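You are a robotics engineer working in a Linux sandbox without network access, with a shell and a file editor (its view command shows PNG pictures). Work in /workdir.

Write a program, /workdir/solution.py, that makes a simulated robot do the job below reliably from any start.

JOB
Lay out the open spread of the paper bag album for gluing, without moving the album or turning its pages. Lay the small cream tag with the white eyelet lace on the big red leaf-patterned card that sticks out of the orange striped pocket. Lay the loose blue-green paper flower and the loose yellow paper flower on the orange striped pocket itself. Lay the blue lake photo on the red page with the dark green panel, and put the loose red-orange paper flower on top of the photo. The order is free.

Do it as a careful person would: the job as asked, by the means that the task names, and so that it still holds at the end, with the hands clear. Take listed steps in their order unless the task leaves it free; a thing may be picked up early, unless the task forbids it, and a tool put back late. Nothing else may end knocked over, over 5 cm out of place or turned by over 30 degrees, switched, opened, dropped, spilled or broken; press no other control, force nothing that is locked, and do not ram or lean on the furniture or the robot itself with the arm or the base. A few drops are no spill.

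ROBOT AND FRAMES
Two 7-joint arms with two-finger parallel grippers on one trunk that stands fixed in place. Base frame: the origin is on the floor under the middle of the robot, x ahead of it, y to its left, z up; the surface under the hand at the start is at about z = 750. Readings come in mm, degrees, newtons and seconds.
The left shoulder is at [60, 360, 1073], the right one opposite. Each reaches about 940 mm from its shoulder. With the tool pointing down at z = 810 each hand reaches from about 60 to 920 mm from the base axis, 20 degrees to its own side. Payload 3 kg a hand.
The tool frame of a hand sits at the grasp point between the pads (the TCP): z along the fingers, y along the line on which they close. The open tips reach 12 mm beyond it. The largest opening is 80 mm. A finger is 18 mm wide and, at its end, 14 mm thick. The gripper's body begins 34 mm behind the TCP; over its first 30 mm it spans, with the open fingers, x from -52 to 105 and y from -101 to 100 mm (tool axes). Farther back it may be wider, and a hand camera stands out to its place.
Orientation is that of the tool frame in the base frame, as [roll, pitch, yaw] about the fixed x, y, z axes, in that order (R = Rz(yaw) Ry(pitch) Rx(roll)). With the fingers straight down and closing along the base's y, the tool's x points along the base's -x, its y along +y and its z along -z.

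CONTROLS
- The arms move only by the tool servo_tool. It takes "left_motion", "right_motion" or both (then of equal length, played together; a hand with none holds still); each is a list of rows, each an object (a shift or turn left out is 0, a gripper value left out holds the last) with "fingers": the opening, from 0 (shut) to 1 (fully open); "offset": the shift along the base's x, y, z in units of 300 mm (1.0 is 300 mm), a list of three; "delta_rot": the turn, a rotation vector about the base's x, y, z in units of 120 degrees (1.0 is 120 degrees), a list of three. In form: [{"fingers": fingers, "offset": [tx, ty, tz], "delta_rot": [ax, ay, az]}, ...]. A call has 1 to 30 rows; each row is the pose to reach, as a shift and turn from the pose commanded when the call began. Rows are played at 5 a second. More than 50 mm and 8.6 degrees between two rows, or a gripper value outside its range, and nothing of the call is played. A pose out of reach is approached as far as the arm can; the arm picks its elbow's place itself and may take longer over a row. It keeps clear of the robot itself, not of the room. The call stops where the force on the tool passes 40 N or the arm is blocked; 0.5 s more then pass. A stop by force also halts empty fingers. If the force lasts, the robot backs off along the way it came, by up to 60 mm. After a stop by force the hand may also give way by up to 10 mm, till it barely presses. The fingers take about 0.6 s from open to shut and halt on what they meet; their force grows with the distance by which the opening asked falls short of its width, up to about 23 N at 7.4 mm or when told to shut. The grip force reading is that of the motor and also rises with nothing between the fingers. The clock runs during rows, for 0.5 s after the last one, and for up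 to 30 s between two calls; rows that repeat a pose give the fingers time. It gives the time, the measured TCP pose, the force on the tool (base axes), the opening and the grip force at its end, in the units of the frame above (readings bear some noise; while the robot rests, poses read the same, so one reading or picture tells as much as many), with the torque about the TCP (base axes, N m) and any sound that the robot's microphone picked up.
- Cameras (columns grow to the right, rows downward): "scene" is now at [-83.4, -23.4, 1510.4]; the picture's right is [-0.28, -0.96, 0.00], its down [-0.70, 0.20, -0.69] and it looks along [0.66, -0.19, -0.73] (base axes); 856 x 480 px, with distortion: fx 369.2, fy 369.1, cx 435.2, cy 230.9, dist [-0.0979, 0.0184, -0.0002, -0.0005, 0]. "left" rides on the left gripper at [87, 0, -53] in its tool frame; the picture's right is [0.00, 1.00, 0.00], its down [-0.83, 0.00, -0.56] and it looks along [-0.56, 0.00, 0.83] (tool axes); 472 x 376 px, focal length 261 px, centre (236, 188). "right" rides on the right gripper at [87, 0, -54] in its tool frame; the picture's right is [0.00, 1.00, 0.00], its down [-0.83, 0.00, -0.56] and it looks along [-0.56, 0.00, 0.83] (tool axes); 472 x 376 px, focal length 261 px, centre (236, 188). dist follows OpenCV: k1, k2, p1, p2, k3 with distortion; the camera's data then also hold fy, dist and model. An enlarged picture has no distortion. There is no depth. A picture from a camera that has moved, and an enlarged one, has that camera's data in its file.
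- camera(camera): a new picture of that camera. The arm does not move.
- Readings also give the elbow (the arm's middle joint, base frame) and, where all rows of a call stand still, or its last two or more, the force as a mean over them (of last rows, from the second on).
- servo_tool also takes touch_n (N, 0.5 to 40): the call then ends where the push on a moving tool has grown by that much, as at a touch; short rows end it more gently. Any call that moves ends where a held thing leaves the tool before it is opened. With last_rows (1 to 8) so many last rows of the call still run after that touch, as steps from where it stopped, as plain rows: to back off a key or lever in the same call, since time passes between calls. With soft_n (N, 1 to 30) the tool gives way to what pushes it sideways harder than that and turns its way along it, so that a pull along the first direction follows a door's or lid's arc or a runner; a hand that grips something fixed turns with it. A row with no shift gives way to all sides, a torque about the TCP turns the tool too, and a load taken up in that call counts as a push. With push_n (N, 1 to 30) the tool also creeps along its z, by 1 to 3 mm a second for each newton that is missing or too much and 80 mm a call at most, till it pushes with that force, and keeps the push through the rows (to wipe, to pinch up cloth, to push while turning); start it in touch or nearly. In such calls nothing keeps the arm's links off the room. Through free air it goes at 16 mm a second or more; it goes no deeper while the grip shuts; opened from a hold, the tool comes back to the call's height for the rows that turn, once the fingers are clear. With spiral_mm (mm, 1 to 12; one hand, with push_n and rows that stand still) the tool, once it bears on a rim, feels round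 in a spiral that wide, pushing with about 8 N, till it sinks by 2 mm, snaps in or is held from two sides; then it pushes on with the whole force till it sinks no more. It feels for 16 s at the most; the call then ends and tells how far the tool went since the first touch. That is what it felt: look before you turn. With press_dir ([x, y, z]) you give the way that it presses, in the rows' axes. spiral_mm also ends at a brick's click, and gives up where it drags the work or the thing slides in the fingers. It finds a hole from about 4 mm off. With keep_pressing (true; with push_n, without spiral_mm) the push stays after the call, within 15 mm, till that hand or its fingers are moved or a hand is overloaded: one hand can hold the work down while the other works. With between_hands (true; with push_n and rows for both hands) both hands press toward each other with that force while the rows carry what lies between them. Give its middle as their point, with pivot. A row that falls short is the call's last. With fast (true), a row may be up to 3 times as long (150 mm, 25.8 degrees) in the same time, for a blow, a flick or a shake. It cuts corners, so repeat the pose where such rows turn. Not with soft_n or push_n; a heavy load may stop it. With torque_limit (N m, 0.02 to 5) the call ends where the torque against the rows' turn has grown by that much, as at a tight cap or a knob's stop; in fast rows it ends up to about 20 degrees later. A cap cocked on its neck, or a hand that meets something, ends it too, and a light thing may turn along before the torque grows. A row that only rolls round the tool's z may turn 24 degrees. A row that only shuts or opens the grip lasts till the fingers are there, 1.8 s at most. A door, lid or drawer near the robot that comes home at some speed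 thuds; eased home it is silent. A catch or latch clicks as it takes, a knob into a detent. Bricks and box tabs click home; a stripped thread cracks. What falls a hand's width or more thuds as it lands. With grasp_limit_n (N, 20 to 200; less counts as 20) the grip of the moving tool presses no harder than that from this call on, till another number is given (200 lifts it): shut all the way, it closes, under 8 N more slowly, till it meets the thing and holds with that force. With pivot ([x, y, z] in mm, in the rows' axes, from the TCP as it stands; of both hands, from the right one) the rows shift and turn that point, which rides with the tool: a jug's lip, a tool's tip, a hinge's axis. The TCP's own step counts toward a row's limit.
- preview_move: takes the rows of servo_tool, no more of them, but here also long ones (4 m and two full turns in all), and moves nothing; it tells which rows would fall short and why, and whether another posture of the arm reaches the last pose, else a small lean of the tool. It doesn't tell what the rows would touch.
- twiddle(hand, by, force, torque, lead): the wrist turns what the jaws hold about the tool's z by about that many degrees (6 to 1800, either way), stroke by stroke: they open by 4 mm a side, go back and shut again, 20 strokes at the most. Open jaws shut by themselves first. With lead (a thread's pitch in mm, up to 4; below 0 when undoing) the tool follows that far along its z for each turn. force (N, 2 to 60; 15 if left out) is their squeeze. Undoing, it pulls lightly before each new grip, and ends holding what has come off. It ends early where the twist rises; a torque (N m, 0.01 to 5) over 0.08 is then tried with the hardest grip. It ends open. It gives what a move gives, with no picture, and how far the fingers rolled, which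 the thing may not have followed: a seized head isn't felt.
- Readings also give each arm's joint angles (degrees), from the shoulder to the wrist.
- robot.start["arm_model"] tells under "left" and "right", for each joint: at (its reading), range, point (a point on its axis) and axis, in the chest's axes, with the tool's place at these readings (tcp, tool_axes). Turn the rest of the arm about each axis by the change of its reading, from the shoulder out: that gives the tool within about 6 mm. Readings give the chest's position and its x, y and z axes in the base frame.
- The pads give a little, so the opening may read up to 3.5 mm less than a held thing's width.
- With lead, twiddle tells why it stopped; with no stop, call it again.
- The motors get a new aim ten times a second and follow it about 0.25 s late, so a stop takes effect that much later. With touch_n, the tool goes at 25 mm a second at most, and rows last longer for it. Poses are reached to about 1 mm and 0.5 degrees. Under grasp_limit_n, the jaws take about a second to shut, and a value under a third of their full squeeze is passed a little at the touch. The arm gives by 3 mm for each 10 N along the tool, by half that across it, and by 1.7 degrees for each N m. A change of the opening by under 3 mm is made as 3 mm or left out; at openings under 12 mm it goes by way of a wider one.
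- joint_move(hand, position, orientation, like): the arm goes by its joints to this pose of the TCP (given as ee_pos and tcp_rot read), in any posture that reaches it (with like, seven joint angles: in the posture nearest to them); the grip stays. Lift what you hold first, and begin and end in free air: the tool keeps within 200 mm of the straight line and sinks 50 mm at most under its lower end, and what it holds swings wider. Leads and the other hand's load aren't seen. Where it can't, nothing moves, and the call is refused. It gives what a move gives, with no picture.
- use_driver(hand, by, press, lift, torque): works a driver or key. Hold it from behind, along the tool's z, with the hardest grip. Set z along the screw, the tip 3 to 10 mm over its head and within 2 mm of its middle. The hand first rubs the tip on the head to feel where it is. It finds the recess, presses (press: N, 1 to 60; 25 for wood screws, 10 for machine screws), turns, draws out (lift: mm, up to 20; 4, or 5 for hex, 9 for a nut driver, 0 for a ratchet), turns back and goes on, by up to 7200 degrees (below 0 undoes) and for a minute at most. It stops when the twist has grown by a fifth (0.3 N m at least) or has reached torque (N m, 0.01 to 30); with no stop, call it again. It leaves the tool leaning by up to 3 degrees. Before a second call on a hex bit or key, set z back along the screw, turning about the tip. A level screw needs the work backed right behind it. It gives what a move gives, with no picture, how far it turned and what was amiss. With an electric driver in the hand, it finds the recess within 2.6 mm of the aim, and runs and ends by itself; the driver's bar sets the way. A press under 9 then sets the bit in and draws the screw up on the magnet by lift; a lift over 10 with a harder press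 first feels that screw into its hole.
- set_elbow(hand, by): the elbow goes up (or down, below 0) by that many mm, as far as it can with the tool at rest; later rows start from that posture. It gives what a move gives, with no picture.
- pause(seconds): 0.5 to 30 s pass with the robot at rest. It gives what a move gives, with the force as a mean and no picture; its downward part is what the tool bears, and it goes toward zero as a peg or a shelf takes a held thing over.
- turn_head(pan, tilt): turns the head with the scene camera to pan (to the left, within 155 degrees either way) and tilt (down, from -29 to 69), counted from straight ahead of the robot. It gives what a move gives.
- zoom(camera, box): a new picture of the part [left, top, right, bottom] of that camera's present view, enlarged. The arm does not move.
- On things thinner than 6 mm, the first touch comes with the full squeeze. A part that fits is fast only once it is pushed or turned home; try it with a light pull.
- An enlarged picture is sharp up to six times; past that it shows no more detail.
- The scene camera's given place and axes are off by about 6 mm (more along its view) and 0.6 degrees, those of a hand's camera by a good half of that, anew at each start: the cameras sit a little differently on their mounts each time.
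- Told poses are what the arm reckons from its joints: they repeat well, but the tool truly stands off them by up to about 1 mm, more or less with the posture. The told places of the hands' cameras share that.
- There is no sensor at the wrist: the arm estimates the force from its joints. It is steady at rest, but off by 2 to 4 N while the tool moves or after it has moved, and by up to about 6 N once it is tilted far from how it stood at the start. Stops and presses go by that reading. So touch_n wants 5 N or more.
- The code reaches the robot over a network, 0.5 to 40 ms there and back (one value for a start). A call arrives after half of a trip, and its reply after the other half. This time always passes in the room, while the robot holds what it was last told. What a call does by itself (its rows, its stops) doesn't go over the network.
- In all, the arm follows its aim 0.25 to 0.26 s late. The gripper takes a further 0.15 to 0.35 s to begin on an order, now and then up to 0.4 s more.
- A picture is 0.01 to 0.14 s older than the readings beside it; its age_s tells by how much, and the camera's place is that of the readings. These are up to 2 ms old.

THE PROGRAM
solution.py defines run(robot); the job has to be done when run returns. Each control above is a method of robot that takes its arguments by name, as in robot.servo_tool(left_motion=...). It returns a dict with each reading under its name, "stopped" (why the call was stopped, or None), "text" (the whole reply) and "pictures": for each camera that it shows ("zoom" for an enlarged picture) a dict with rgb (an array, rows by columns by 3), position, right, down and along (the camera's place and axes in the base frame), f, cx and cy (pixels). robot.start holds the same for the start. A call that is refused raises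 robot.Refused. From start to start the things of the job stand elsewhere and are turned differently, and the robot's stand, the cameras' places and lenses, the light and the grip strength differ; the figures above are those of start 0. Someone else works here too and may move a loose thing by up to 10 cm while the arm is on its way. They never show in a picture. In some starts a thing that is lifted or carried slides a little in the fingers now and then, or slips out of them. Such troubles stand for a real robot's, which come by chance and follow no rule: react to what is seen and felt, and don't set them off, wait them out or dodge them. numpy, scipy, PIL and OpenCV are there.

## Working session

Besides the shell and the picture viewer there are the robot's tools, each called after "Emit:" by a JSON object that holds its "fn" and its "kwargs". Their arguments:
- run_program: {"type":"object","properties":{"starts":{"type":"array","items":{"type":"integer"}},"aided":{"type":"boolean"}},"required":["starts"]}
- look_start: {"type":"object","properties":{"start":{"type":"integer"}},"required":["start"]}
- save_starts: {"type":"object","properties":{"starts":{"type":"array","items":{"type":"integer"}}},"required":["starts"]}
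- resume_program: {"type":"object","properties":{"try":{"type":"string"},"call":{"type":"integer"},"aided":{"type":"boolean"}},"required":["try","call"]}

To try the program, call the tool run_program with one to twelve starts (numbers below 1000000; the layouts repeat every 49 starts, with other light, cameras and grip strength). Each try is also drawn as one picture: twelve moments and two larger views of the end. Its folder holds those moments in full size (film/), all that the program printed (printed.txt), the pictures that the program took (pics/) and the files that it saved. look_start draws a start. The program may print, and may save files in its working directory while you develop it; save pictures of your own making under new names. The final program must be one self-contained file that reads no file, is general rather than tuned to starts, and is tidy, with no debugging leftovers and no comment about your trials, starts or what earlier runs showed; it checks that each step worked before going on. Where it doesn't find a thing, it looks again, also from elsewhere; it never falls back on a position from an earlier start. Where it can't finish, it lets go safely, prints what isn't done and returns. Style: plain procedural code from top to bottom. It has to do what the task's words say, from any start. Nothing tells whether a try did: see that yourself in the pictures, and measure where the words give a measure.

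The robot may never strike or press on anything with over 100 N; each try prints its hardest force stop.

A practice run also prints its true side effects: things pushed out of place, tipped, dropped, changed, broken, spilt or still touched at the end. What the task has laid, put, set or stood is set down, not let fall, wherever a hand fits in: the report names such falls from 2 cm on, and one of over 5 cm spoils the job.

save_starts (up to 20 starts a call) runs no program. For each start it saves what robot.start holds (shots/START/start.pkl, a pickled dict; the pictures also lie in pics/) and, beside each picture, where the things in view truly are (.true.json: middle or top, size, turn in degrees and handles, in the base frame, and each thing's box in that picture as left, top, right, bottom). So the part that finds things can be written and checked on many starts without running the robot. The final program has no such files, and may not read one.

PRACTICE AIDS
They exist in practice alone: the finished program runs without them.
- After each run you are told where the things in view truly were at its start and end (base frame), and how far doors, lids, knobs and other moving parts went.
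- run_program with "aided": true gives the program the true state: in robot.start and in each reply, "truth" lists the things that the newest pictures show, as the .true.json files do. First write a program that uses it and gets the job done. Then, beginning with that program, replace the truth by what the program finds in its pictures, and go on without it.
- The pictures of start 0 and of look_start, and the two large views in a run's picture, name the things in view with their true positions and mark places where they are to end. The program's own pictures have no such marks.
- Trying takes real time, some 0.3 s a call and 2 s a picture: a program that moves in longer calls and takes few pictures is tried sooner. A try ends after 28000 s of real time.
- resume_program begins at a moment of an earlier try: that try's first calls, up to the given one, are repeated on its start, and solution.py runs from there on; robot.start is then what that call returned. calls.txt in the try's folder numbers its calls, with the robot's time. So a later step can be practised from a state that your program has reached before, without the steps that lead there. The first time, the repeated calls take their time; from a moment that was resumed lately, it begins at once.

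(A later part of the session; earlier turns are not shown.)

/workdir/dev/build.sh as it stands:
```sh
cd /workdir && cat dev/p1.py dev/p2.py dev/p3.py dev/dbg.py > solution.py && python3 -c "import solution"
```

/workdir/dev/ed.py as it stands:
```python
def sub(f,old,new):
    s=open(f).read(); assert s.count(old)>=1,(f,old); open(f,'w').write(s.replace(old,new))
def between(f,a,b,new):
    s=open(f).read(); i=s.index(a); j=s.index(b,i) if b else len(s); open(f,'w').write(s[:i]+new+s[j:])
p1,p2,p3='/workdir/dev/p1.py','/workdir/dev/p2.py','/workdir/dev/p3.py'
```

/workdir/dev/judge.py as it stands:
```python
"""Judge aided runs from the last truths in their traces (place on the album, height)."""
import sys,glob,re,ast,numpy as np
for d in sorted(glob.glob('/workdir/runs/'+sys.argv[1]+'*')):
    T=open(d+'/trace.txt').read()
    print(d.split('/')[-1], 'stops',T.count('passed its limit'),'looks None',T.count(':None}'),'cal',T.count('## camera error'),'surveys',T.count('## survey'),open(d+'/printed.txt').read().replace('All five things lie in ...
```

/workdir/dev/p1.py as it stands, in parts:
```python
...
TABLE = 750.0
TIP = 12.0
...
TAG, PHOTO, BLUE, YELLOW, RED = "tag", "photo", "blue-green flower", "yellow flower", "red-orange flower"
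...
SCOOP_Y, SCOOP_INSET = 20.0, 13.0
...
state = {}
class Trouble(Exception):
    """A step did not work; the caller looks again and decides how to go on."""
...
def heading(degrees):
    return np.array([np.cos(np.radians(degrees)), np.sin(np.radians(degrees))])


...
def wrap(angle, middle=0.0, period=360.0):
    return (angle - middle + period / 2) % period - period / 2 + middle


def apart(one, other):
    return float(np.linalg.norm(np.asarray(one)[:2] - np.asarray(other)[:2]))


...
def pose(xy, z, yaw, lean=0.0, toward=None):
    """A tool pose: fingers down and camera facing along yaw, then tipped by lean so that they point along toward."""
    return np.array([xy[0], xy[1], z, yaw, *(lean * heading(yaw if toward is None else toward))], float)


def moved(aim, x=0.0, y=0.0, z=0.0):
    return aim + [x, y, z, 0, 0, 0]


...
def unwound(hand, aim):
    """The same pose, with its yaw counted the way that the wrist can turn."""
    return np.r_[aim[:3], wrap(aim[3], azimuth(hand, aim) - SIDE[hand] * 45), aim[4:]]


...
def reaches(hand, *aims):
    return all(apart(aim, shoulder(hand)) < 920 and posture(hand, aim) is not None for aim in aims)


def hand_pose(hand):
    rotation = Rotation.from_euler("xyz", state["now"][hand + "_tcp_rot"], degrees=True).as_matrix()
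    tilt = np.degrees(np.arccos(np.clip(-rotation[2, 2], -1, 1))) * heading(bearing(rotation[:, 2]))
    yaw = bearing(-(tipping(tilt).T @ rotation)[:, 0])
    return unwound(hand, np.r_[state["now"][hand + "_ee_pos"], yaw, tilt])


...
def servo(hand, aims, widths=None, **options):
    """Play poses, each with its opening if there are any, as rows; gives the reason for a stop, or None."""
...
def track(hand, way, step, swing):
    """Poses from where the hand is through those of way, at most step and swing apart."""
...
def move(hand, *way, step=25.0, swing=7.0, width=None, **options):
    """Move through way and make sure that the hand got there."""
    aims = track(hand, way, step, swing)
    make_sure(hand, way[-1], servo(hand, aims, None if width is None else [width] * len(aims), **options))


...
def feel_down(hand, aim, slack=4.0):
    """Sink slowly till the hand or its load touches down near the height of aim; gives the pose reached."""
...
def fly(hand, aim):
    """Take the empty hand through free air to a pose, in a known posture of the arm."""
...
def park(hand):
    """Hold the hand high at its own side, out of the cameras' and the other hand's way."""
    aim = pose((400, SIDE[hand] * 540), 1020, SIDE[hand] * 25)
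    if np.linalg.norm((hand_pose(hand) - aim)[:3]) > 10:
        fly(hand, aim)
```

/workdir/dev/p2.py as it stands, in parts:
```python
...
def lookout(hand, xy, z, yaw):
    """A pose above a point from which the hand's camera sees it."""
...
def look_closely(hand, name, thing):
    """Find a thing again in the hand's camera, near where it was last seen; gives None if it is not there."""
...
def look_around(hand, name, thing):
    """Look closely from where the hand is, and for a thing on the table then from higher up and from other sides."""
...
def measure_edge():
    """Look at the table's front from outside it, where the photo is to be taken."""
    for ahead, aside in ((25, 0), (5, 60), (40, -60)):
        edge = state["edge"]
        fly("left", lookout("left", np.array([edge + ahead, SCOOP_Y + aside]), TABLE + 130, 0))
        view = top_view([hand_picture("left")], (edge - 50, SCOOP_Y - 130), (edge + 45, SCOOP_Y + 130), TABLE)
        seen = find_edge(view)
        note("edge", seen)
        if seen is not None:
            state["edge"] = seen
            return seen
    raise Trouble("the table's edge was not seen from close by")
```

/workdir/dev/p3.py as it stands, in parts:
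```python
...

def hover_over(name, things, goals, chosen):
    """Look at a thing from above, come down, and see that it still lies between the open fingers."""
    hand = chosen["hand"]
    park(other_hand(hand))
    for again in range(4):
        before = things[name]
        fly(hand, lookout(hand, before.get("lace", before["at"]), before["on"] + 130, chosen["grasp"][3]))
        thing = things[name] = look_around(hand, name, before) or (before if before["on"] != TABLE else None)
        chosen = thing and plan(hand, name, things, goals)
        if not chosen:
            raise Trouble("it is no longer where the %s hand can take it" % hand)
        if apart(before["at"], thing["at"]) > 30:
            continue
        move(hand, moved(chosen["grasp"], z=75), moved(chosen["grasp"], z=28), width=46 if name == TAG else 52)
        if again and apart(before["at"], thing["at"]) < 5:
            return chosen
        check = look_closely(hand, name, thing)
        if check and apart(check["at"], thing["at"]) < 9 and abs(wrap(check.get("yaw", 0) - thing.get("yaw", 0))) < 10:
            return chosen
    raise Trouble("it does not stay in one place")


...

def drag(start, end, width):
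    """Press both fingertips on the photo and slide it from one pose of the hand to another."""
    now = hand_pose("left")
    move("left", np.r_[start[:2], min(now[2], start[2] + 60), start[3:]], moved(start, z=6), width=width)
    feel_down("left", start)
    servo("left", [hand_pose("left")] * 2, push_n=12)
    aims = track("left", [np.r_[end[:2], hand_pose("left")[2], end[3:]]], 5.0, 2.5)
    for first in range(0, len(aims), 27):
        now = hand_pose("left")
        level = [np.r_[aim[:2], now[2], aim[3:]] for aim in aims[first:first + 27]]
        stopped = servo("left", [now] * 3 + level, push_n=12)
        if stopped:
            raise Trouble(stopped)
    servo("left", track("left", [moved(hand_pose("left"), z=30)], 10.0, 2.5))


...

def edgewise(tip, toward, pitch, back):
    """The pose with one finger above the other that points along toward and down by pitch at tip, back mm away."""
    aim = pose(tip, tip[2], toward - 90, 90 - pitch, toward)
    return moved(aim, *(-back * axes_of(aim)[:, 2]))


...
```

Emit:
{"fn": "run_program", "kwargs": {"starts": [124,125,126,127,148,150], "aided": true}}

```text
start 124: the program ran to its end; ended at 254 s after 146 calls; force stops 0; side effects: none; picture: runs/031_start124/film.png
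truly, at the start (base frame, mm): paper flower middle [451.0, 153.0, 752.0], turned 33.0 degrees; striped album page middle [810.0, -33.0, 782.0], turned to -0.0 degrees (shut 0.0, open 180.0); lace tag middle [451.0, -347.0, 751.0], turned -5.0 degrees; floral pull-out card middle [854.0, -111.0, 784.0], turned -66.0 degrees; old lake photo middle [505.0, 59.0, 750.0], turned 95.0 degrees; red album page middle [744.0, 113.0, 766.0], turned to 180.5 degrees (shut 0.0, open 180.0); paper flower middle [550.0, -68.0, 752.0], turned -171.0 degrees; paper flower middle [452.0, -83.0, 752.0], turned 76.0 degrees; eyelet lace middle [505.0, -349.0, 754.0], its own corners [[477.0, -360.0, 759.0], [528.0, -367.0, 754.0], [534.0, -338.0, 755.0], [479.0, -331.0, 757.0]], 72% lying open; journal card middle [735.0, 130.0, 766.0], turned 114.0 degrees; album tie middle [743.0, 231.0, 752.0]; chipboard card middle [695.0, 345.0, 750.0], turned -87.0 degrees; rubber stamp middle [675.0, -475.0, 764.0], turned -84.0 degrees; album cover middle [742.0, 113.0, 756.0], turned to 180.5 degrees (shut 0.0, open 180.0); album tie middle [762.0, 224.0, 752.0]; rubber stamp middle [735.0, -472.0, 764.0], turned -95.0 degrees
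truly, at the end (base frame, mm): paper flower middle [822.0, -11.0, 790.0], turned 4.0 degrees; striped album page middle [810.0, -33.0, 782.0], turned to -0.0 degrees (shut 0.0, open 180.0); lace tag middle [837.0, -96.0, 786.0], turned -163.0 degrees; floral pull-out card middle [854.0, -111.0, 784.0], turned -66.0 degrees; old lake photo middle [733.0, 107.0, 769.0], turned 114.0 degrees; red album page middle [743.0, 113.0, 766.0], turned to 180.5 degrees (shut 0.0, open 180.0); paper flower middle [774.0, -33.0, 790.0], turned -177.0 degrees; paper flower middle [730.0, 107.0, 772.0], turned 124.0 degrees; colored pencil middle [485.0, 734.0, 753.0], turned -117.0 degrees; rubber stamp middle [675.0, -475.0, 764.0], turned -84.0 degrees; colored pencil middle [498.0, 801.0, 753.0], turned -103.0 degrees; embosser crank middle [698.0, -740.0, 867.0], turned to 0.0 degrees (shut 0.0, open 1800.0); torn blotted tag middle [678.0, 615.0, 750.0], turned -76.0 degrees; chipboard tag middle [685.0, 480.0, 750.0], turned -2.0 degrees; chipboard offcut middle [492.0, -848.0, 752.0], turned -42.0 degrees; colored pencil middle [505.0, 845.0, 753.0], turned -97.0 degrees
truly, parts that move: striped album page turns from 0 (shut) to 180 (open) degrees: -0 at the start, -0 to -0 on the way, -0 at the end; red album page turns from 0 (shut) to 180 (open) degrees: 180.5 at the start, 180.5 to 180.5 on the way, 180.5 at the end; album cover turns from 0 (shut) to 180 (open) degrees: 180.5 at the start, 180.4 to 180.5 on the way, 180.5 at the end; embosser crank turns from 0 (shut) to 1800 (open) degrees: 0 at the start, 0 to 0 on the way, 0 at the end; olive album page turns from 0 (shut) to 180 (open) degrees: -0 at the start, -0 to -0 on the way, -0 at the end; brown album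 page turns from 0 (shut) to 180 (open) degrees: -0 at the start, -0 to -0 on the way, -0 at the end
All five things lie in their places.

start 125: the program ran to its end; ended at 276 s after 158 calls; force stops 0; side effects: none; picture: runs/031_start125/film.png
truly, at the start (base frame, mm): paper flower middle [639.0, 144.0, 752.0], turned -178.0 degrees; striped album page middle [860.0, 17.0, 782.0], turned to -0.0 degrees (shut 0.0, open 180.0); lace tag middle [590.0, -290.0, 751.0], turned -130.0 degrees; floral pull-out card middle [904.0, -62.0, 784.0], turned -66.0 degrees; old lake photo middle [538.0, 261.0, 750.0], turned -20.0 degrees; red album page middle [794.0, 163.0, 766.0], turned to 180.5 degrees (shut 0.0, open 180.0); paper flower middle [633.0, -148.0, 752.0], turned 16.0 degrees; paper flower middle [461.0, 101.0, 752.0], turned -169.0 degrees; eyelet lace middle [557.0, -333.0, 754.0], its own corners [[564.0, -304.0, 759.0], [529.0, -340.0, 754.0], [549.0, -363.0, 755.0], [587.0, -322.0, 757.0]], 72% lying open; journal card middle [785.0, 179.0, 766.0], turned 114.0 degrees; chipboard card middle [745.0, 395.0, 750.0], turned -87.0 degrees; album tie middle [793.0, 281.0, 752.0]; album cover middle [792.0, 163.0, 756.0], turned to 180.5 degrees (shut 0.0, open 180.0); album tie middle [812.0, 273.0, 752.0]; rubber stamp middle [725.0, -425.0, 764.0], turned -84.0 degrees; album tie middle [809.0, -107.0, 753.0]
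truly, at the end (base frame, mm): paper flower middle [882.0, 55.0, 790.0], turned -160.0 degrees; striped album page middle [860.0, 17.0, 782.0], turned to -0.0 degrees (shut 0.0, open 180.0); lace tag middle [867.0, -39.0, 786.0], turned -157.0 degrees; floral pull-out card middle [904.0, -61.0, 784.0], turned -66.0 degrees; old lake photo middle [789.0, 159.0, 769.0], turned -66.0 degrees; red album page middle [794.0, 163.0, 766.0], turned to 180.5 degrees (shut 0.0, open 180.0); paper flower middle [820.0, 12.0, 790.0], turned 22.0 degrees; paper flower middle [790.0, 160.0, 772.0], turned -138.0 degrees; colored pencil middle [535.0, 784.0, 753.0], turned -117.0 degrees; chipboard offcut middle [542.0, -798.0, 752.0], turned -42.0 degrees; chipboard offcut middle [540.0, -800.0, 750.0], turned -78.0 degrees; embosser crank middle [747.0, -690.0, 867.0], turned to 0.0 degrees (shut 0.0, open 1800.0); chipboard offcut middle [552.0, -808.0, 751.0], turned -112.0 degrees; rubber stamp middle [725.0, -425.0, 764.0], turned -84.0 degrees; chipboard tag middle [735.0, 530.0, 750.0], turned -2.0 degrees; colored pencil middle [548.0, 851.0, 753.0], turned -103.0 degrees
truly, parts that move: striped album page turns from 0 (shut) to 180 (open) degrees: -0 at the start, -0 to -0 on the way, -0 at the end; red album page turns from 0 (shut) to 180 (open) degrees: 180.5 at the start, 180.5 to 180.5 on the way, 180.5 at the end; album cover turns from 0 (shut) to 180 (open) degrees: 180.5 at the start, 179.8 to 180.5 on the way, 180.5 at the end; embosser crank turns from 0 (shut) to 1800 (open) degrees: 0 at the start, 0 to 0 on the way, 0 at the end; olive album page turns from 0 (shut) to 180 (open) degrees: -0 at the start, -0 to -0 on the way, -0 at the end; brown album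 page turns from 0 (shut) to 180 (open) degrees: -0 at the start, -0 to -0 on the way, -0 at the end
All five things lie in their places.

start 126: the program ran to its end; ended at 271 s after 153 calls; force stops 0; side effects: none; picture: runs/031_start126/film.png
truly, at the start (base frame, mm): paper flower middle [429.0, 107.0, 752.0], turned 89.0 degrees; striped album page middle [860.0, -33.0, 782.0], turned to -0.0 degrees (shut 0.0, open 180.0); lace tag middle [634.0, -148.0, 751.0], turned -172.0 degrees; floral pull-out card middle [904.0, -112.0, 784.0], turned -66.0 degrees; old lake photo middle [598.0, 410.0, 750.0], turned -54.0 degrees; red album page middle [794.0, 113.0, 766.0], turned to 180.5 degrees (shut 0.0, open 180.0); paper flower middle [494.0, -37.0, 752.0], turned -53.0 degrees; paper flower middle [650.0, -281.0, 752.0], turned -178.0 degrees; eyelet lace middle [581.0, -157.0, 754.0], its own corners [[605.0, -140.0, 759.0], [555.0, -144.0, 754.0], [554.0, -174.0, 755.0], [610.0, -170.0, 757.0]], 72% lying open; chipboard card middle [745.0, 345.0, 750.0], turned -87.0 degrees; album tie middle [793.0, 231.0, 752.0]; journal card middle [785.0, 129.0, 766.0], turned 114.0 degrees; album tie middle [812.0, 223.0, 752.0]; album cover middle [792.0, 113.0, 756.0], turned to 180.5 degrees (shut 0.0, open 180.0); album tie middle [809.0, -157.0, 753.0]; album tie middle [828.0, -180.0, 753.0]
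truly, at the end (base frame, mm): paper flower middle [848.0, -18.0, 790.0], turned 71.0 degrees; striped album page middle [860.0, -33.0, 782.0], turned to -0.0 degrees (shut 0.0, open 180.0); lace tag middle [872.0, -102.0, 786.0], turned -165.0 degrees; floral pull-out card middle [904.0, -111.0, 784.0], turned -66.0 degrees; old lake photo middle [782.0, 109.0, 769.0], turned -66.0 degrees; red album page middle [794.0, 113.0, 766.0], turned to 180.5 degrees (shut 0.0, open 180.0); paper flower middle [795.0, -41.0, 790.0], turned -67.0 degrees; paper flower middle [779.0, 110.0, 772.0], turned -152.0 degrees; colored pencil middle [535.0, 734.0, 753.0], turned -117.0 degrees; colored pencil middle [548.0, 801.0, 753.0], turned -103.0 degrees; rubber stamp middle [725.0, -475.0, 764.0], turned -84.0 degrees; embosser crank middle [747.0, -740.0, 867.0], turned to 0.0 degrees (shut 0.0, open 1800.0); torn blotted tag middle [728.0, 615.0, 750.0], turned -76.0 degrees; chipboard offcut middle [542.0, -848.0, 752.0], turned -42.0 degrees; colored pencil middle [556.0, 844.0, 753.0], turned -97.0 degrees; chipboard tag middle [735.0, 480.0, 750.0], turned -2.0 degrees
truly, parts that move: striped album page turns from 0 (shut) to 180 (open) degrees: -0 at the start, -0 to -0 on the way, -0 at the end; red album page turns from 0 (shut) to 180 (open) degrees: 180.5 at the start, 180.5 to 180.5 on the way, 180.5 at the end; album cover turns from 0 (shut) to 180 (open) degrees: 180.5 at the start, 179.5 to 180.5 on the way, 180.5 at the end; embosser crank turns from 0 (shut) to 1800 (open) degrees: 0 at the start, 0 to 0 on the way, 0 at the end; olive album page turns from 0 (shut) to 180 (open) degrees: -0 at the start, -0 to -0 on the way, -0 at the end; brown album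 page turns from 0 (shut) to 180 (open) degrees: -0 at the start, -0 to -0 on the way, -0 at the end; hole punch lever turns from 0 (shut) to 22 (open) degrees: -0 at the start, -0 to -0 on the way, -0 at the end
All five things lie in their places.

start 127: the program ran to its end; ended at 303 s after 172 calls; force stops 1, the hardest at 40 N; side effects: none; picture: runs/031_start127/film.png
truly, at the start (base frame, mm): paper flower middle [577.0, -31.0, 752.0], turned -82.0 degrees; striped album page middle [810.0, 17.0, 782.0], turned to -0.0 degrees (shut 0.0, open 180.0); lace tag middle [480.0, -215.0, 751.0], turned -14.0 degrees; floral pull-out card middle [854.0, -62.0, 784.0], turned -66.0 degrees; old lake photo middle [531.0, 283.0, 750.0], turned 161.0 degrees; red album page middle [744.0, 163.0, 766.0], turned to 180.5 degrees (shut 0.0, open 180.0); paper flower middle [467.0, -61.0, 752.0], turned 51.0 degrees; paper flower middle [423.0, 76.0, 752.0], turned -137.0 degrees; eyelet lace middle [532.0, -226.0, 754.0], its own corners [[504.0, -233.0, 759.0], [552.0, -248.0, 754.0], [563.0, -220.0, 755.0], [510.0, -203.0, 757.0]], 72% lying open; journal card middle [735.0, 179.0, 766.0], turned 114.0 degrees; album tie middle [743.0, 281.0, 752.0]; chipboard card middle [695.0, 395.0, 750.0], turned -87.0 degrees; album cover middle [742.0, 163.0, 756.0], turned to 180.5 degrees (shut 0.0, open 180.0); album tie middle [762.0, 273.0, 752.0]; chipboard card middle [790.0, 400.0, 750.0], turned -94.0 degrees; album tie middle [759.0, -107.0, 753.0]
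truly, at the end (base frame, mm): paper flower middle [823.0, 40.0, 790.0], turned -46.0 degrees; striped album page middle [810.0, 17.0, 782.0], turned to -0.0 degrees (shut 0.0, open 180.0); lace tag middle [838.0, -46.0, 786.0], turned -152.0 degrees; floral pull-out card middle [854.0, -61.0, 784.0], turned -66.0 degrees; old lake photo middle [738.0, 161.0, 769.0], turned 113.0 degrees; red album page middle [744.0, 163.0, 766.0], turned to 180.5 degrees (shut 0.0, open 180.0); paper flower middle [779.0, 20.0, 790.0], turned 108.0 degrees; paper flower middle [738.0, 165.0, 772.0], turned -102.0 degrees; embosser crank middle [697.0, -690.0, 867.0], turned to 0.0 degrees (shut 0.0, open 1800.0); colored pencil middle [485.0, 784.0, 753.0], turned -117.0 degrees; chipboard offcut middle [492.0, -798.0, 752.0], turned -42.0 degrees; chipboard offcut middle [490.0, -800.0, 750.0], turned -78.0 degrees; rubber stamp middle [675.0, -425.0, 764.0], turned -84.0 degrees; chipboard offcut middle [502.0, -808.0, 751.0], turned -112.0 degrees; chipboard tag middle [685.0, 530.0, 750.0], turned -2.0 degrees; torn blotted tag middle [678.0, 665.0, 750.0], turned -76.0 degrees
truly, parts that move: striped album page turns from 0 (shut) to 180 (open) degrees: -0 at the start, -0 to -0 on the way, -0 at the end; red album page turns from 0 (shut) to 180 (open) degrees: 180.5 at the start, 180.5 to 180.5 on the way, 180.5 at the end; album cover turns from 0 (shut) to 180 (open) degrees: 180.5 at the start, 180 to 180.5 on the way, 180.5 at the end; embosser crank turns from 0 (shut) to 1800 (open) degrees: 0 at the start, 0 to 0 on the way, 0 at the end; olive album page turns from 0 (shut) to 180 (open) degrees: -0 at the start, -0 to -0 on the way, -0 at the end; brown album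 page turns from 0 (shut) to 180 (open) degrees: -0 at the start, -0 to -0 on the way, -0 at the end
photo: stopped in row 7 (left hand): the force on the tool passed its limit at 40 N (the readings are from after the stop); the commanded pose is now the measured one
All five things lie in their places.

start 148: the program ran to its end; ended at 290 s after 166 calls; force stops 0; side effects: none; picture: runs/031_start148/film.png
truly, at the start (base frame, mm): paper flower middle [559.0, 253.0, 752.0], turned -42.0 degrees; striped album page middle [860.0, 17.0, 782.0], turned to -0.0 degrees (shut 0.0, open 180.0); lace tag middle [531.0, -369.0, 751.0], turned -160.0 degrees; floral pull-out card middle [904.0, -62.0, 784.0], turned -66.0 degrees; old lake photo middle [577.0, 408.0, 750.0], turned -12.0 degrees; red album page middle [794.0, 163.0, 766.0], turned to 180.5 degrees (shut 0.0, open 180.0); paper flower middle [538.0, -173.0, 752.0], turned 158.0 degrees; paper flower middle [580.0, 164.0, 752.0], turned 120.0 degrees; rubber stamp middle [725.0, -425.0, 764.0], turned -84.0 degrees; eyelet lace middle [481.0, -389.0, 754.0], its own corners [[501.0, -367.0, 759.0], [453.0, -382.0, 754.0], [459.0, -411.0, 755.0], [513.0, -395.0, 757.0]], 72% lying open; rubber stamp middle [785.0, -422.0, 764.0], turned -95.0 degrees; chipboard card middle [745.0, 395.0, 750.0], turned -87.0 degrees; album tie middle [793.0, 281.0, 752.0]; journal card middle [785.0, 179.0, 766.0], turned 114.0 degrees; album tie middle [812.0, 273.0, 752.0]; album cover middle [792.0, 163.0, 756.0], turned to 180.5 degrees (shut 0.0, open 180.0)
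truly, at the end (base frame, mm): paper flower middle [847.0, 27.0, 790.0], turned -32.0 degrees; striped album page middle [860.0, 17.0, 782.0], turned to -0.0 degrees (shut 0.0, open 180.0); lace tag middle [873.0, -61.0, 786.0], turned -161.0 degrees; floral pull-out card middle [904.0, -61.0, 784.0], turned -66.0 degrees; old lake photo middle [790.0, 158.0, 769.0], turned -67.0 degrees; red album page middle [794.0, 163.0, 766.0], turned to 180.5 degrees (shut 0.0, open 180.0); paper flower middle [799.0, 5.0, 790.0], turned 164.0 degrees; paper flower middle [791.0, 158.0, 772.0], turned 139.0 degrees; colored pencil middle [535.0, 784.0, 753.0], turned -117.0 degrees; chipboard offcut middle [542.0, -798.0, 752.0], turned -42.0 degrees; chipboard offcut middle [540.0, -800.0, 750.0], turned -78.0 degrees; embosser crank middle [747.0, -690.0, 867.0], turned to 0.0 degrees (shut 0.0, open 1800.0); chipboard offcut middle [552.0, -808.0, 751.0], turned -112.0 degrees; rubber stamp middle [725.0, -425.0, 764.0], turned -84.0 degrees; chipboard tag middle [735.0, 530.0, 750.0], turned -2.0 degrees; colored pencil middle [548.0, 851.0, 753.0], turned -103.0 degrees
truly, parts that move: striped album page turns from 0 (shut) to 180 (open) degrees: -0 at the start, -0 to -0 on the way, -0 at the end; red album page turns from 0 (shut) to 180 (open) degrees: 180.5 at the start, 180.5 to 180.5 on the way, 180.5 at the end; album cover turns from 0 (shut) to 180 (open) degrees: 180.5 at the start, 179.9 to 180.5 on the way, 180.5 at the end; embosser crank turns from 0 (shut) to 1800 (open) degrees: 0 at the start, 0 to 0 on the way, 0 at the end; olive album page turns from 0 (shut) to 180 (open) degrees: -0 at the start, -0 to -0 on the way, -0 at the end; brown album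 page turns from 0 (shut) to 180 (open) degrees: -0 at the start, -0 to -0 on the way, -0 at the end; top drawer pedestal drawer slides from 0 (shut) to 455 (open) mm: 0 at the start, 0 to 0 on the way, 0 at the end
All five things lie in their places.

start 150: the program ran to its end; ended at 366 s after 209 calls; force stops 0; side effects: none; picture: runs/031_start150/film.png
truly, at the start (base frame, mm): paper flower middle [620.0, 312.0, 752.0], turned 21.0 degrees; striped album page middle [810.0, 17.0, 782.0], turned to -0.0 degrees (shut 0.0, open 180.0); lace tag middle [443.0, -278.0, 751.0], turned 132.0 degrees; floral pull-out card middle [854.0, -61.0, 784.0], turned -66.0 degrees; old lake photo middle [501.0, 514.0, 750.0], turned 39.0 degrees; red album page middle [744.0, 163.0, 766.0], turned to 180.5 degrees (shut 0.0, open 180.0); paper flower middle [594.0, 10.0, 752.0], turned 95.0 degrees; paper flower middle [480.0, 98.0, 752.0], turned 36.0 degrees; album tie middle [759.0, -107.0, 753.0]; album tie middle [778.0, -130.0, 753.0]; grid craft mat middle [809.0, -129.0, 751.0], turned -90.0 degrees; olive album page middle [807.0, 17.0, 773.0], turned to -0.0 degrees (shut 0.0, open 180.0); brown album page middle [808.0, 17.0, 764.0], turned to -0.0 degrees (shut 0.0, open 180.0); paper bag album middle [806.0, 20.0, 767.0], turned -66.0 degrees; eyelet lace middle [405.0, -240.0, 754.0], its own corners [[433.0, -250.0, 759.0], [402.0, -211.0, 754.0], [377.0, -228.0, 755.0], [412.0, -271.0, 757.0]], 72% lying open; journal card middle [735.0, 180.0, 766.0], turned 114.0 degrees
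truly, at the end (base frame, mm): paper flower middle [824.0, 37.0, 790.0], turned 40.0 degrees; striped album page middle [810.0, 17.0, 782.0], turned to -0.0 degrees (shut 0.0, open 180.0); lace tag middle [838.0, -53.0, 786.0], turned -152.0 degrees; floral pull-out card middle [854.0, -61.0, 784.0], turned -66.0 degrees; old lake photo middle [737.0, 158.0, 769.0], turned -67.0 degrees; red album page middle [744.0, 163.0, 766.0], turned to 180.5 degrees (shut 0.0, open 180.0); paper flower middle [771.0, 16.0, 790.0], turned 164.0 degrees; paper flower middle [733.0, 158.0, 772.0], turned 69.0 degrees; embosser crank middle [698.0, -690.0, 867.0], turned to 0.0 degrees (shut 0.0, open 1800.0); colored pencil middle [485.0, 784.0, 753.0], turned -117.0 degrees; chipboard offcut middle [492.0, -798.0, 752.0], turned -42.0 degrees; chipboard offcut middle [490.0, -800.0, 750.0], turned -78.0 degrees; chipboard offcut middle [502.0, -808.0, 751.0], turned -112.0 degrees; rubber stamp middle [675.0, -425.0, 764.0], turned -84.0 degrees; chipboard tag middle [685.0, 530.0, 750.0], turned -2.0 degrees; torn blotted tag middle [678.0, 665.0, 750.0], turned -76.0 degrees
truly, parts that move: striped album page turns from 0 (shut) to 180 (open) degrees: -0 at the start, -0 to -0 on the way, -0 at the end; red album page turns from 0 (shut) to 180 (open) degrees: 180.5 at the start, 180.5 to 180.5 on the way, 180.5 at the end; olive album page turns from 0 (shut) to 180 (open) degrees: -0 at the start, -0 to -0 on the way, -0 at the end; brown album page turns from 0 (shut) to 180 (open) degrees: -0 at the start, -0 to -0 on the way, -0 at the end; album cover turns from 0 (shut) to 180 (open) degrees: 180.5 at the start, 179.7 to 180.5 on the way, 180.5 at the end; embosser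 crank turns from 0 (shut) to 1800 (open) degrees: 0 at the start, 0 to 0 on the way, 0 at the end
yellow flower: it slipped out of the fingers
photo: it slipped out of the fingers
All five things lie in their places.
```

```bash
cd /workdir && grep -n -B12 -A6 "passed its limit" runs/031_start127/trace.txt | cut -c1-210; python3 dev/judge.py 031
```

```text
156-l t 156.8 [385.5, 19.8, 879.6] [-0. -0. -0.] F [0.6, -0.1, 1.0] w 46.0 0.0 J [43, 6, 2, 143, 0, 30, 46]  
157-       []
158-## edge 367.36
159-l t 161.0 [527.7, 286.4, 880.1] [-109.   -0.    0.] F [0.6, 0.1, 0.2] w 46.0 0.0 J [11, 7, -2, 142, 0, 30, -100]  
160-       []
161-## look {photo:{at:[531.4 281.3] yaw:-19.49 size:[99.7 73.3] filled:0.88}}
162-l t 162.8 [530.9, 281.3, 768.4] [-109.   -0.   -0.] F [-0.1, 1.1, 1.1] w 64.0 0.0 J [8, 25, 0, 139, 0, 15, -99]  
163-       [(' photo', [563, 337, 750], 161.0, 0)]
164-l t 166.8 [531.2, 281.3, 762.3] [-109.   -0.   -0.] F [-0.2, 1.0, 0.8] w 64.0 0.0 J [8, 26, 0, 139, 0, 14, -99] stopped in row 17 (left hand): the force on the tool changed by as much as was asked; the comm
165-       [(' photo', [563, 337, 750], 161.0, 0)]
166-l t 167.7 [532.7, 280.9, 762.1] [-109.    0.   -0.] F [-1.5, 1.5, 11.6] w 64.0 0.0 J [8, 26, 0, 139, 0, 14, -99]  
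167-       [(' photo', [563, 337, 750], 161.0, 0)]
168:l t 169.5 [531.9, 277.5, 762.4] [-109.   -0.    0.] F [0.8, -0.1, 0.9] w 64.0 0.1 J [9, 26, 0, 139, 0, 14, -98] stopped in row 7 (left hand): the force on the tool passed its limit at 40 N (the readings are
169-       [(' photo', [563, 337, 750], 161.0, 0)]
170-l t 171.2 [531.6, 277.7, 900.3] [-109.    0.   -0.] F [1.0, -1.3, 0.9] w 64.0 0.1 J [8, 4, 1, 141, 0, 33, -98]  
171-       []
172-l t 174.2 [399.6, 539.9, 1019.4] [25.  0. -0.] F [1.0, 0.6, 0.6] w 64.0 0.2 J [-26, -25, -1, 152, 0, 52, -2]  
173-       []
174-## survey {tag:{at:[841.8 -45.9] yaw:27.9 lace:[796.  -74.9] score:2389.25 neat:False on:785.0} blue-green flower:{at:[825.8  42. ] score:0.98 on:788.0} yellow flower:{at:[781.8  19.6] score:0.88 on:788.0} 
031_start124 stops 0 looks None 1 cal 2 surveys 6 OK; 
031_start125 stops 0 looks None 1 cal 2 surveys 7 OK; 
031_start126 stops 0 looks None 1 cal 2 surveys 6 OK; 
031_start127 stops 1 looks None 1 cal 2 surveys 8 photo: stopped in row 7 (left hand): the force on the tool passed its limit at 40 N (the readings are from after the stop); the commanded pose is now the measured one; OK; 
031_start148 stops 0 looks None 1 cal 2 surveys 7 OK; 
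031_start150 stops 0 looks None 2 cal 2 surveys 9 yellow flower: it slipped out of the fingers; photo: it slipped out of the fingers; OK; 
```

View /workdir/runs/031_start127/film.png

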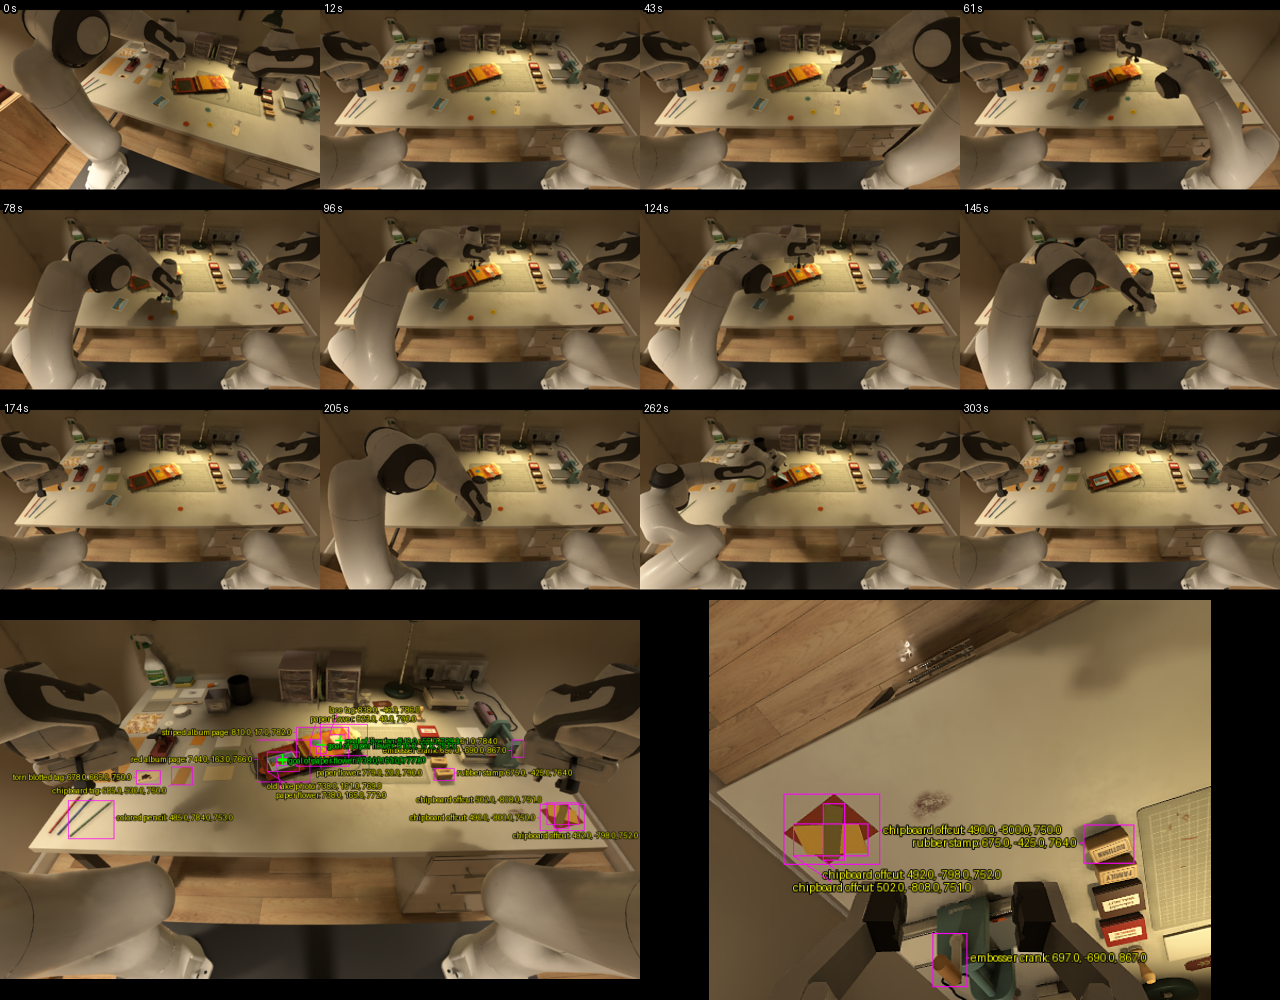

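```bash
cd /workdir && cat > tmp/e.py <<'E'
exec(open('dev/ed.py').read())
between(p3,'def drag(start, end, width):','def edgewise(','''def drag(start, end):
    """Press both fingertips on the photo and slide it from one pose of the hand to another."""
    move("left", moved(start, z=6))
    feel_down("left", start)
    servo("left", [hand_pose("left")] * 2, push_n=12)
    aims = track("left", [np.r_[end[:2], hand_pose("left")[2], end[3:]]], 5.0, 2.5)
    for first in range(0, len(aims), 27):
        now = hand_pose("left")
        level = [np.r_[aim[:2], now[2], aim[3:]] for aim in aims[first:first + 27]]
        stopped = servo("left", [now] * 3 + level, push_n=12)
        if stopped:
            raise Trouble(stopped)
    servo("left", track("left", [moved(hand_pose("left"), z=30)], 10.0, 2.5))


def next_drag(photo):
    """The first pose, the last pose and the opening for the photo's next slide, or None once it juts out."""
    (x, y), askew = photo["at"], wrap(photo["yaw"], 0, 180)
    edge, z = state["edge"], TABLE + TIP + 0.5
    lined_up = abs(askew) < 12 and abs(y - SCOOP_Y) < 45 and x < edge + 110
    if lined_up and abs(askew) < 6 and x < edge + SCOOP_INSET + 5:
        return None
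    if lined_up or x < edge + 40:
        target = pose((edge + SCOOP_INSET + 12, y), z, 0) if lined_up else pose((edge + 87, y), z, askew)
        return pose(photo["at"] + 12 * heading(askew), z, askew), target, 40
    starts = [pose(photo["at"], z, askew + spin) for spin in (-90, 90, -270)]
    starts = [aim for aim in starts if abs(unwound("left", aim)[3] - aim[3]) < 1 and reaches("left", aim)]
    if not starts:
        raise Trouble("the photo is out of the left hand's reach")
    return min(starts, key=lambda aim: abs(aim[3] + 90)), pose((edge + 75, SCOOP_Y), z, -90), 64


def slide_to_edge(photo):
    """Slide the photo till one short side juts out over the table's edge; gives its place there."""
    park("right")
    measure_edge()
    fly("left", lookout("left", photo["at"], TABLE + 130, wrap(photo["yaw"] - 90, -90, 180)))
    doubted = None
    for _ in range(12):
        photo = look_around("left", PHOTO, photo)
        if photo is None:
            raise Trouble("it is no longer where it was")
        slide = next_drag(photo)
        if slide is None:
            return photo
        start, end, width = slide
        move("left", moved(start, z=60), moved(start, z=35), width=width)
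        if unmoved(doubted, photo) or unmoved(look_closely("left", PHOTO, photo), photo):
            drag(start, end)
        doubted, now = photo, hand_pose("left")
        move("left", lookout("left", now[:2], TABLE + 130, now[3]))
        photo = {**photo, "at": now[:2]}
    raise Trouble("the photo would not slide to the table's edge")


''')
sub(p3,'''def hover_over(''','''def unmoved(seen, thing):
    """Whether another look found a thing in the same place, turned the same way."""
    if seen is None:
        return False
    return apart(seen["at"], thing["at"]) < 9 and abs(wrap(seen.get("yaw", 0) - thing.get("yaw", 0), 0, 180)) < 10


def hover_over(''')
sub(p3,'''        if again and apart(before["at"], thing["at"]) < 5:
            return chosen
        check = look_closely(hand, name, thing)
        if check and apart(check["at"], thing["at"]) < 9 and abs(wrap(check.get("yaw", 0) - thing.get("yaw", 0))) < 10:
            return chosen
''','''        if (again and apart(before["at"], thing["at"]) < 5) or unmoved(look_closely(hand, name, thing), thing):
            return chosen
''')
sub(p2,'''            state["edge"] = seen
            return seen
''','''            state["edge"] = seen
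            return
''')
E
python3 tmp/e.py; sh dev/build.sh
```

```text
(no output)
```

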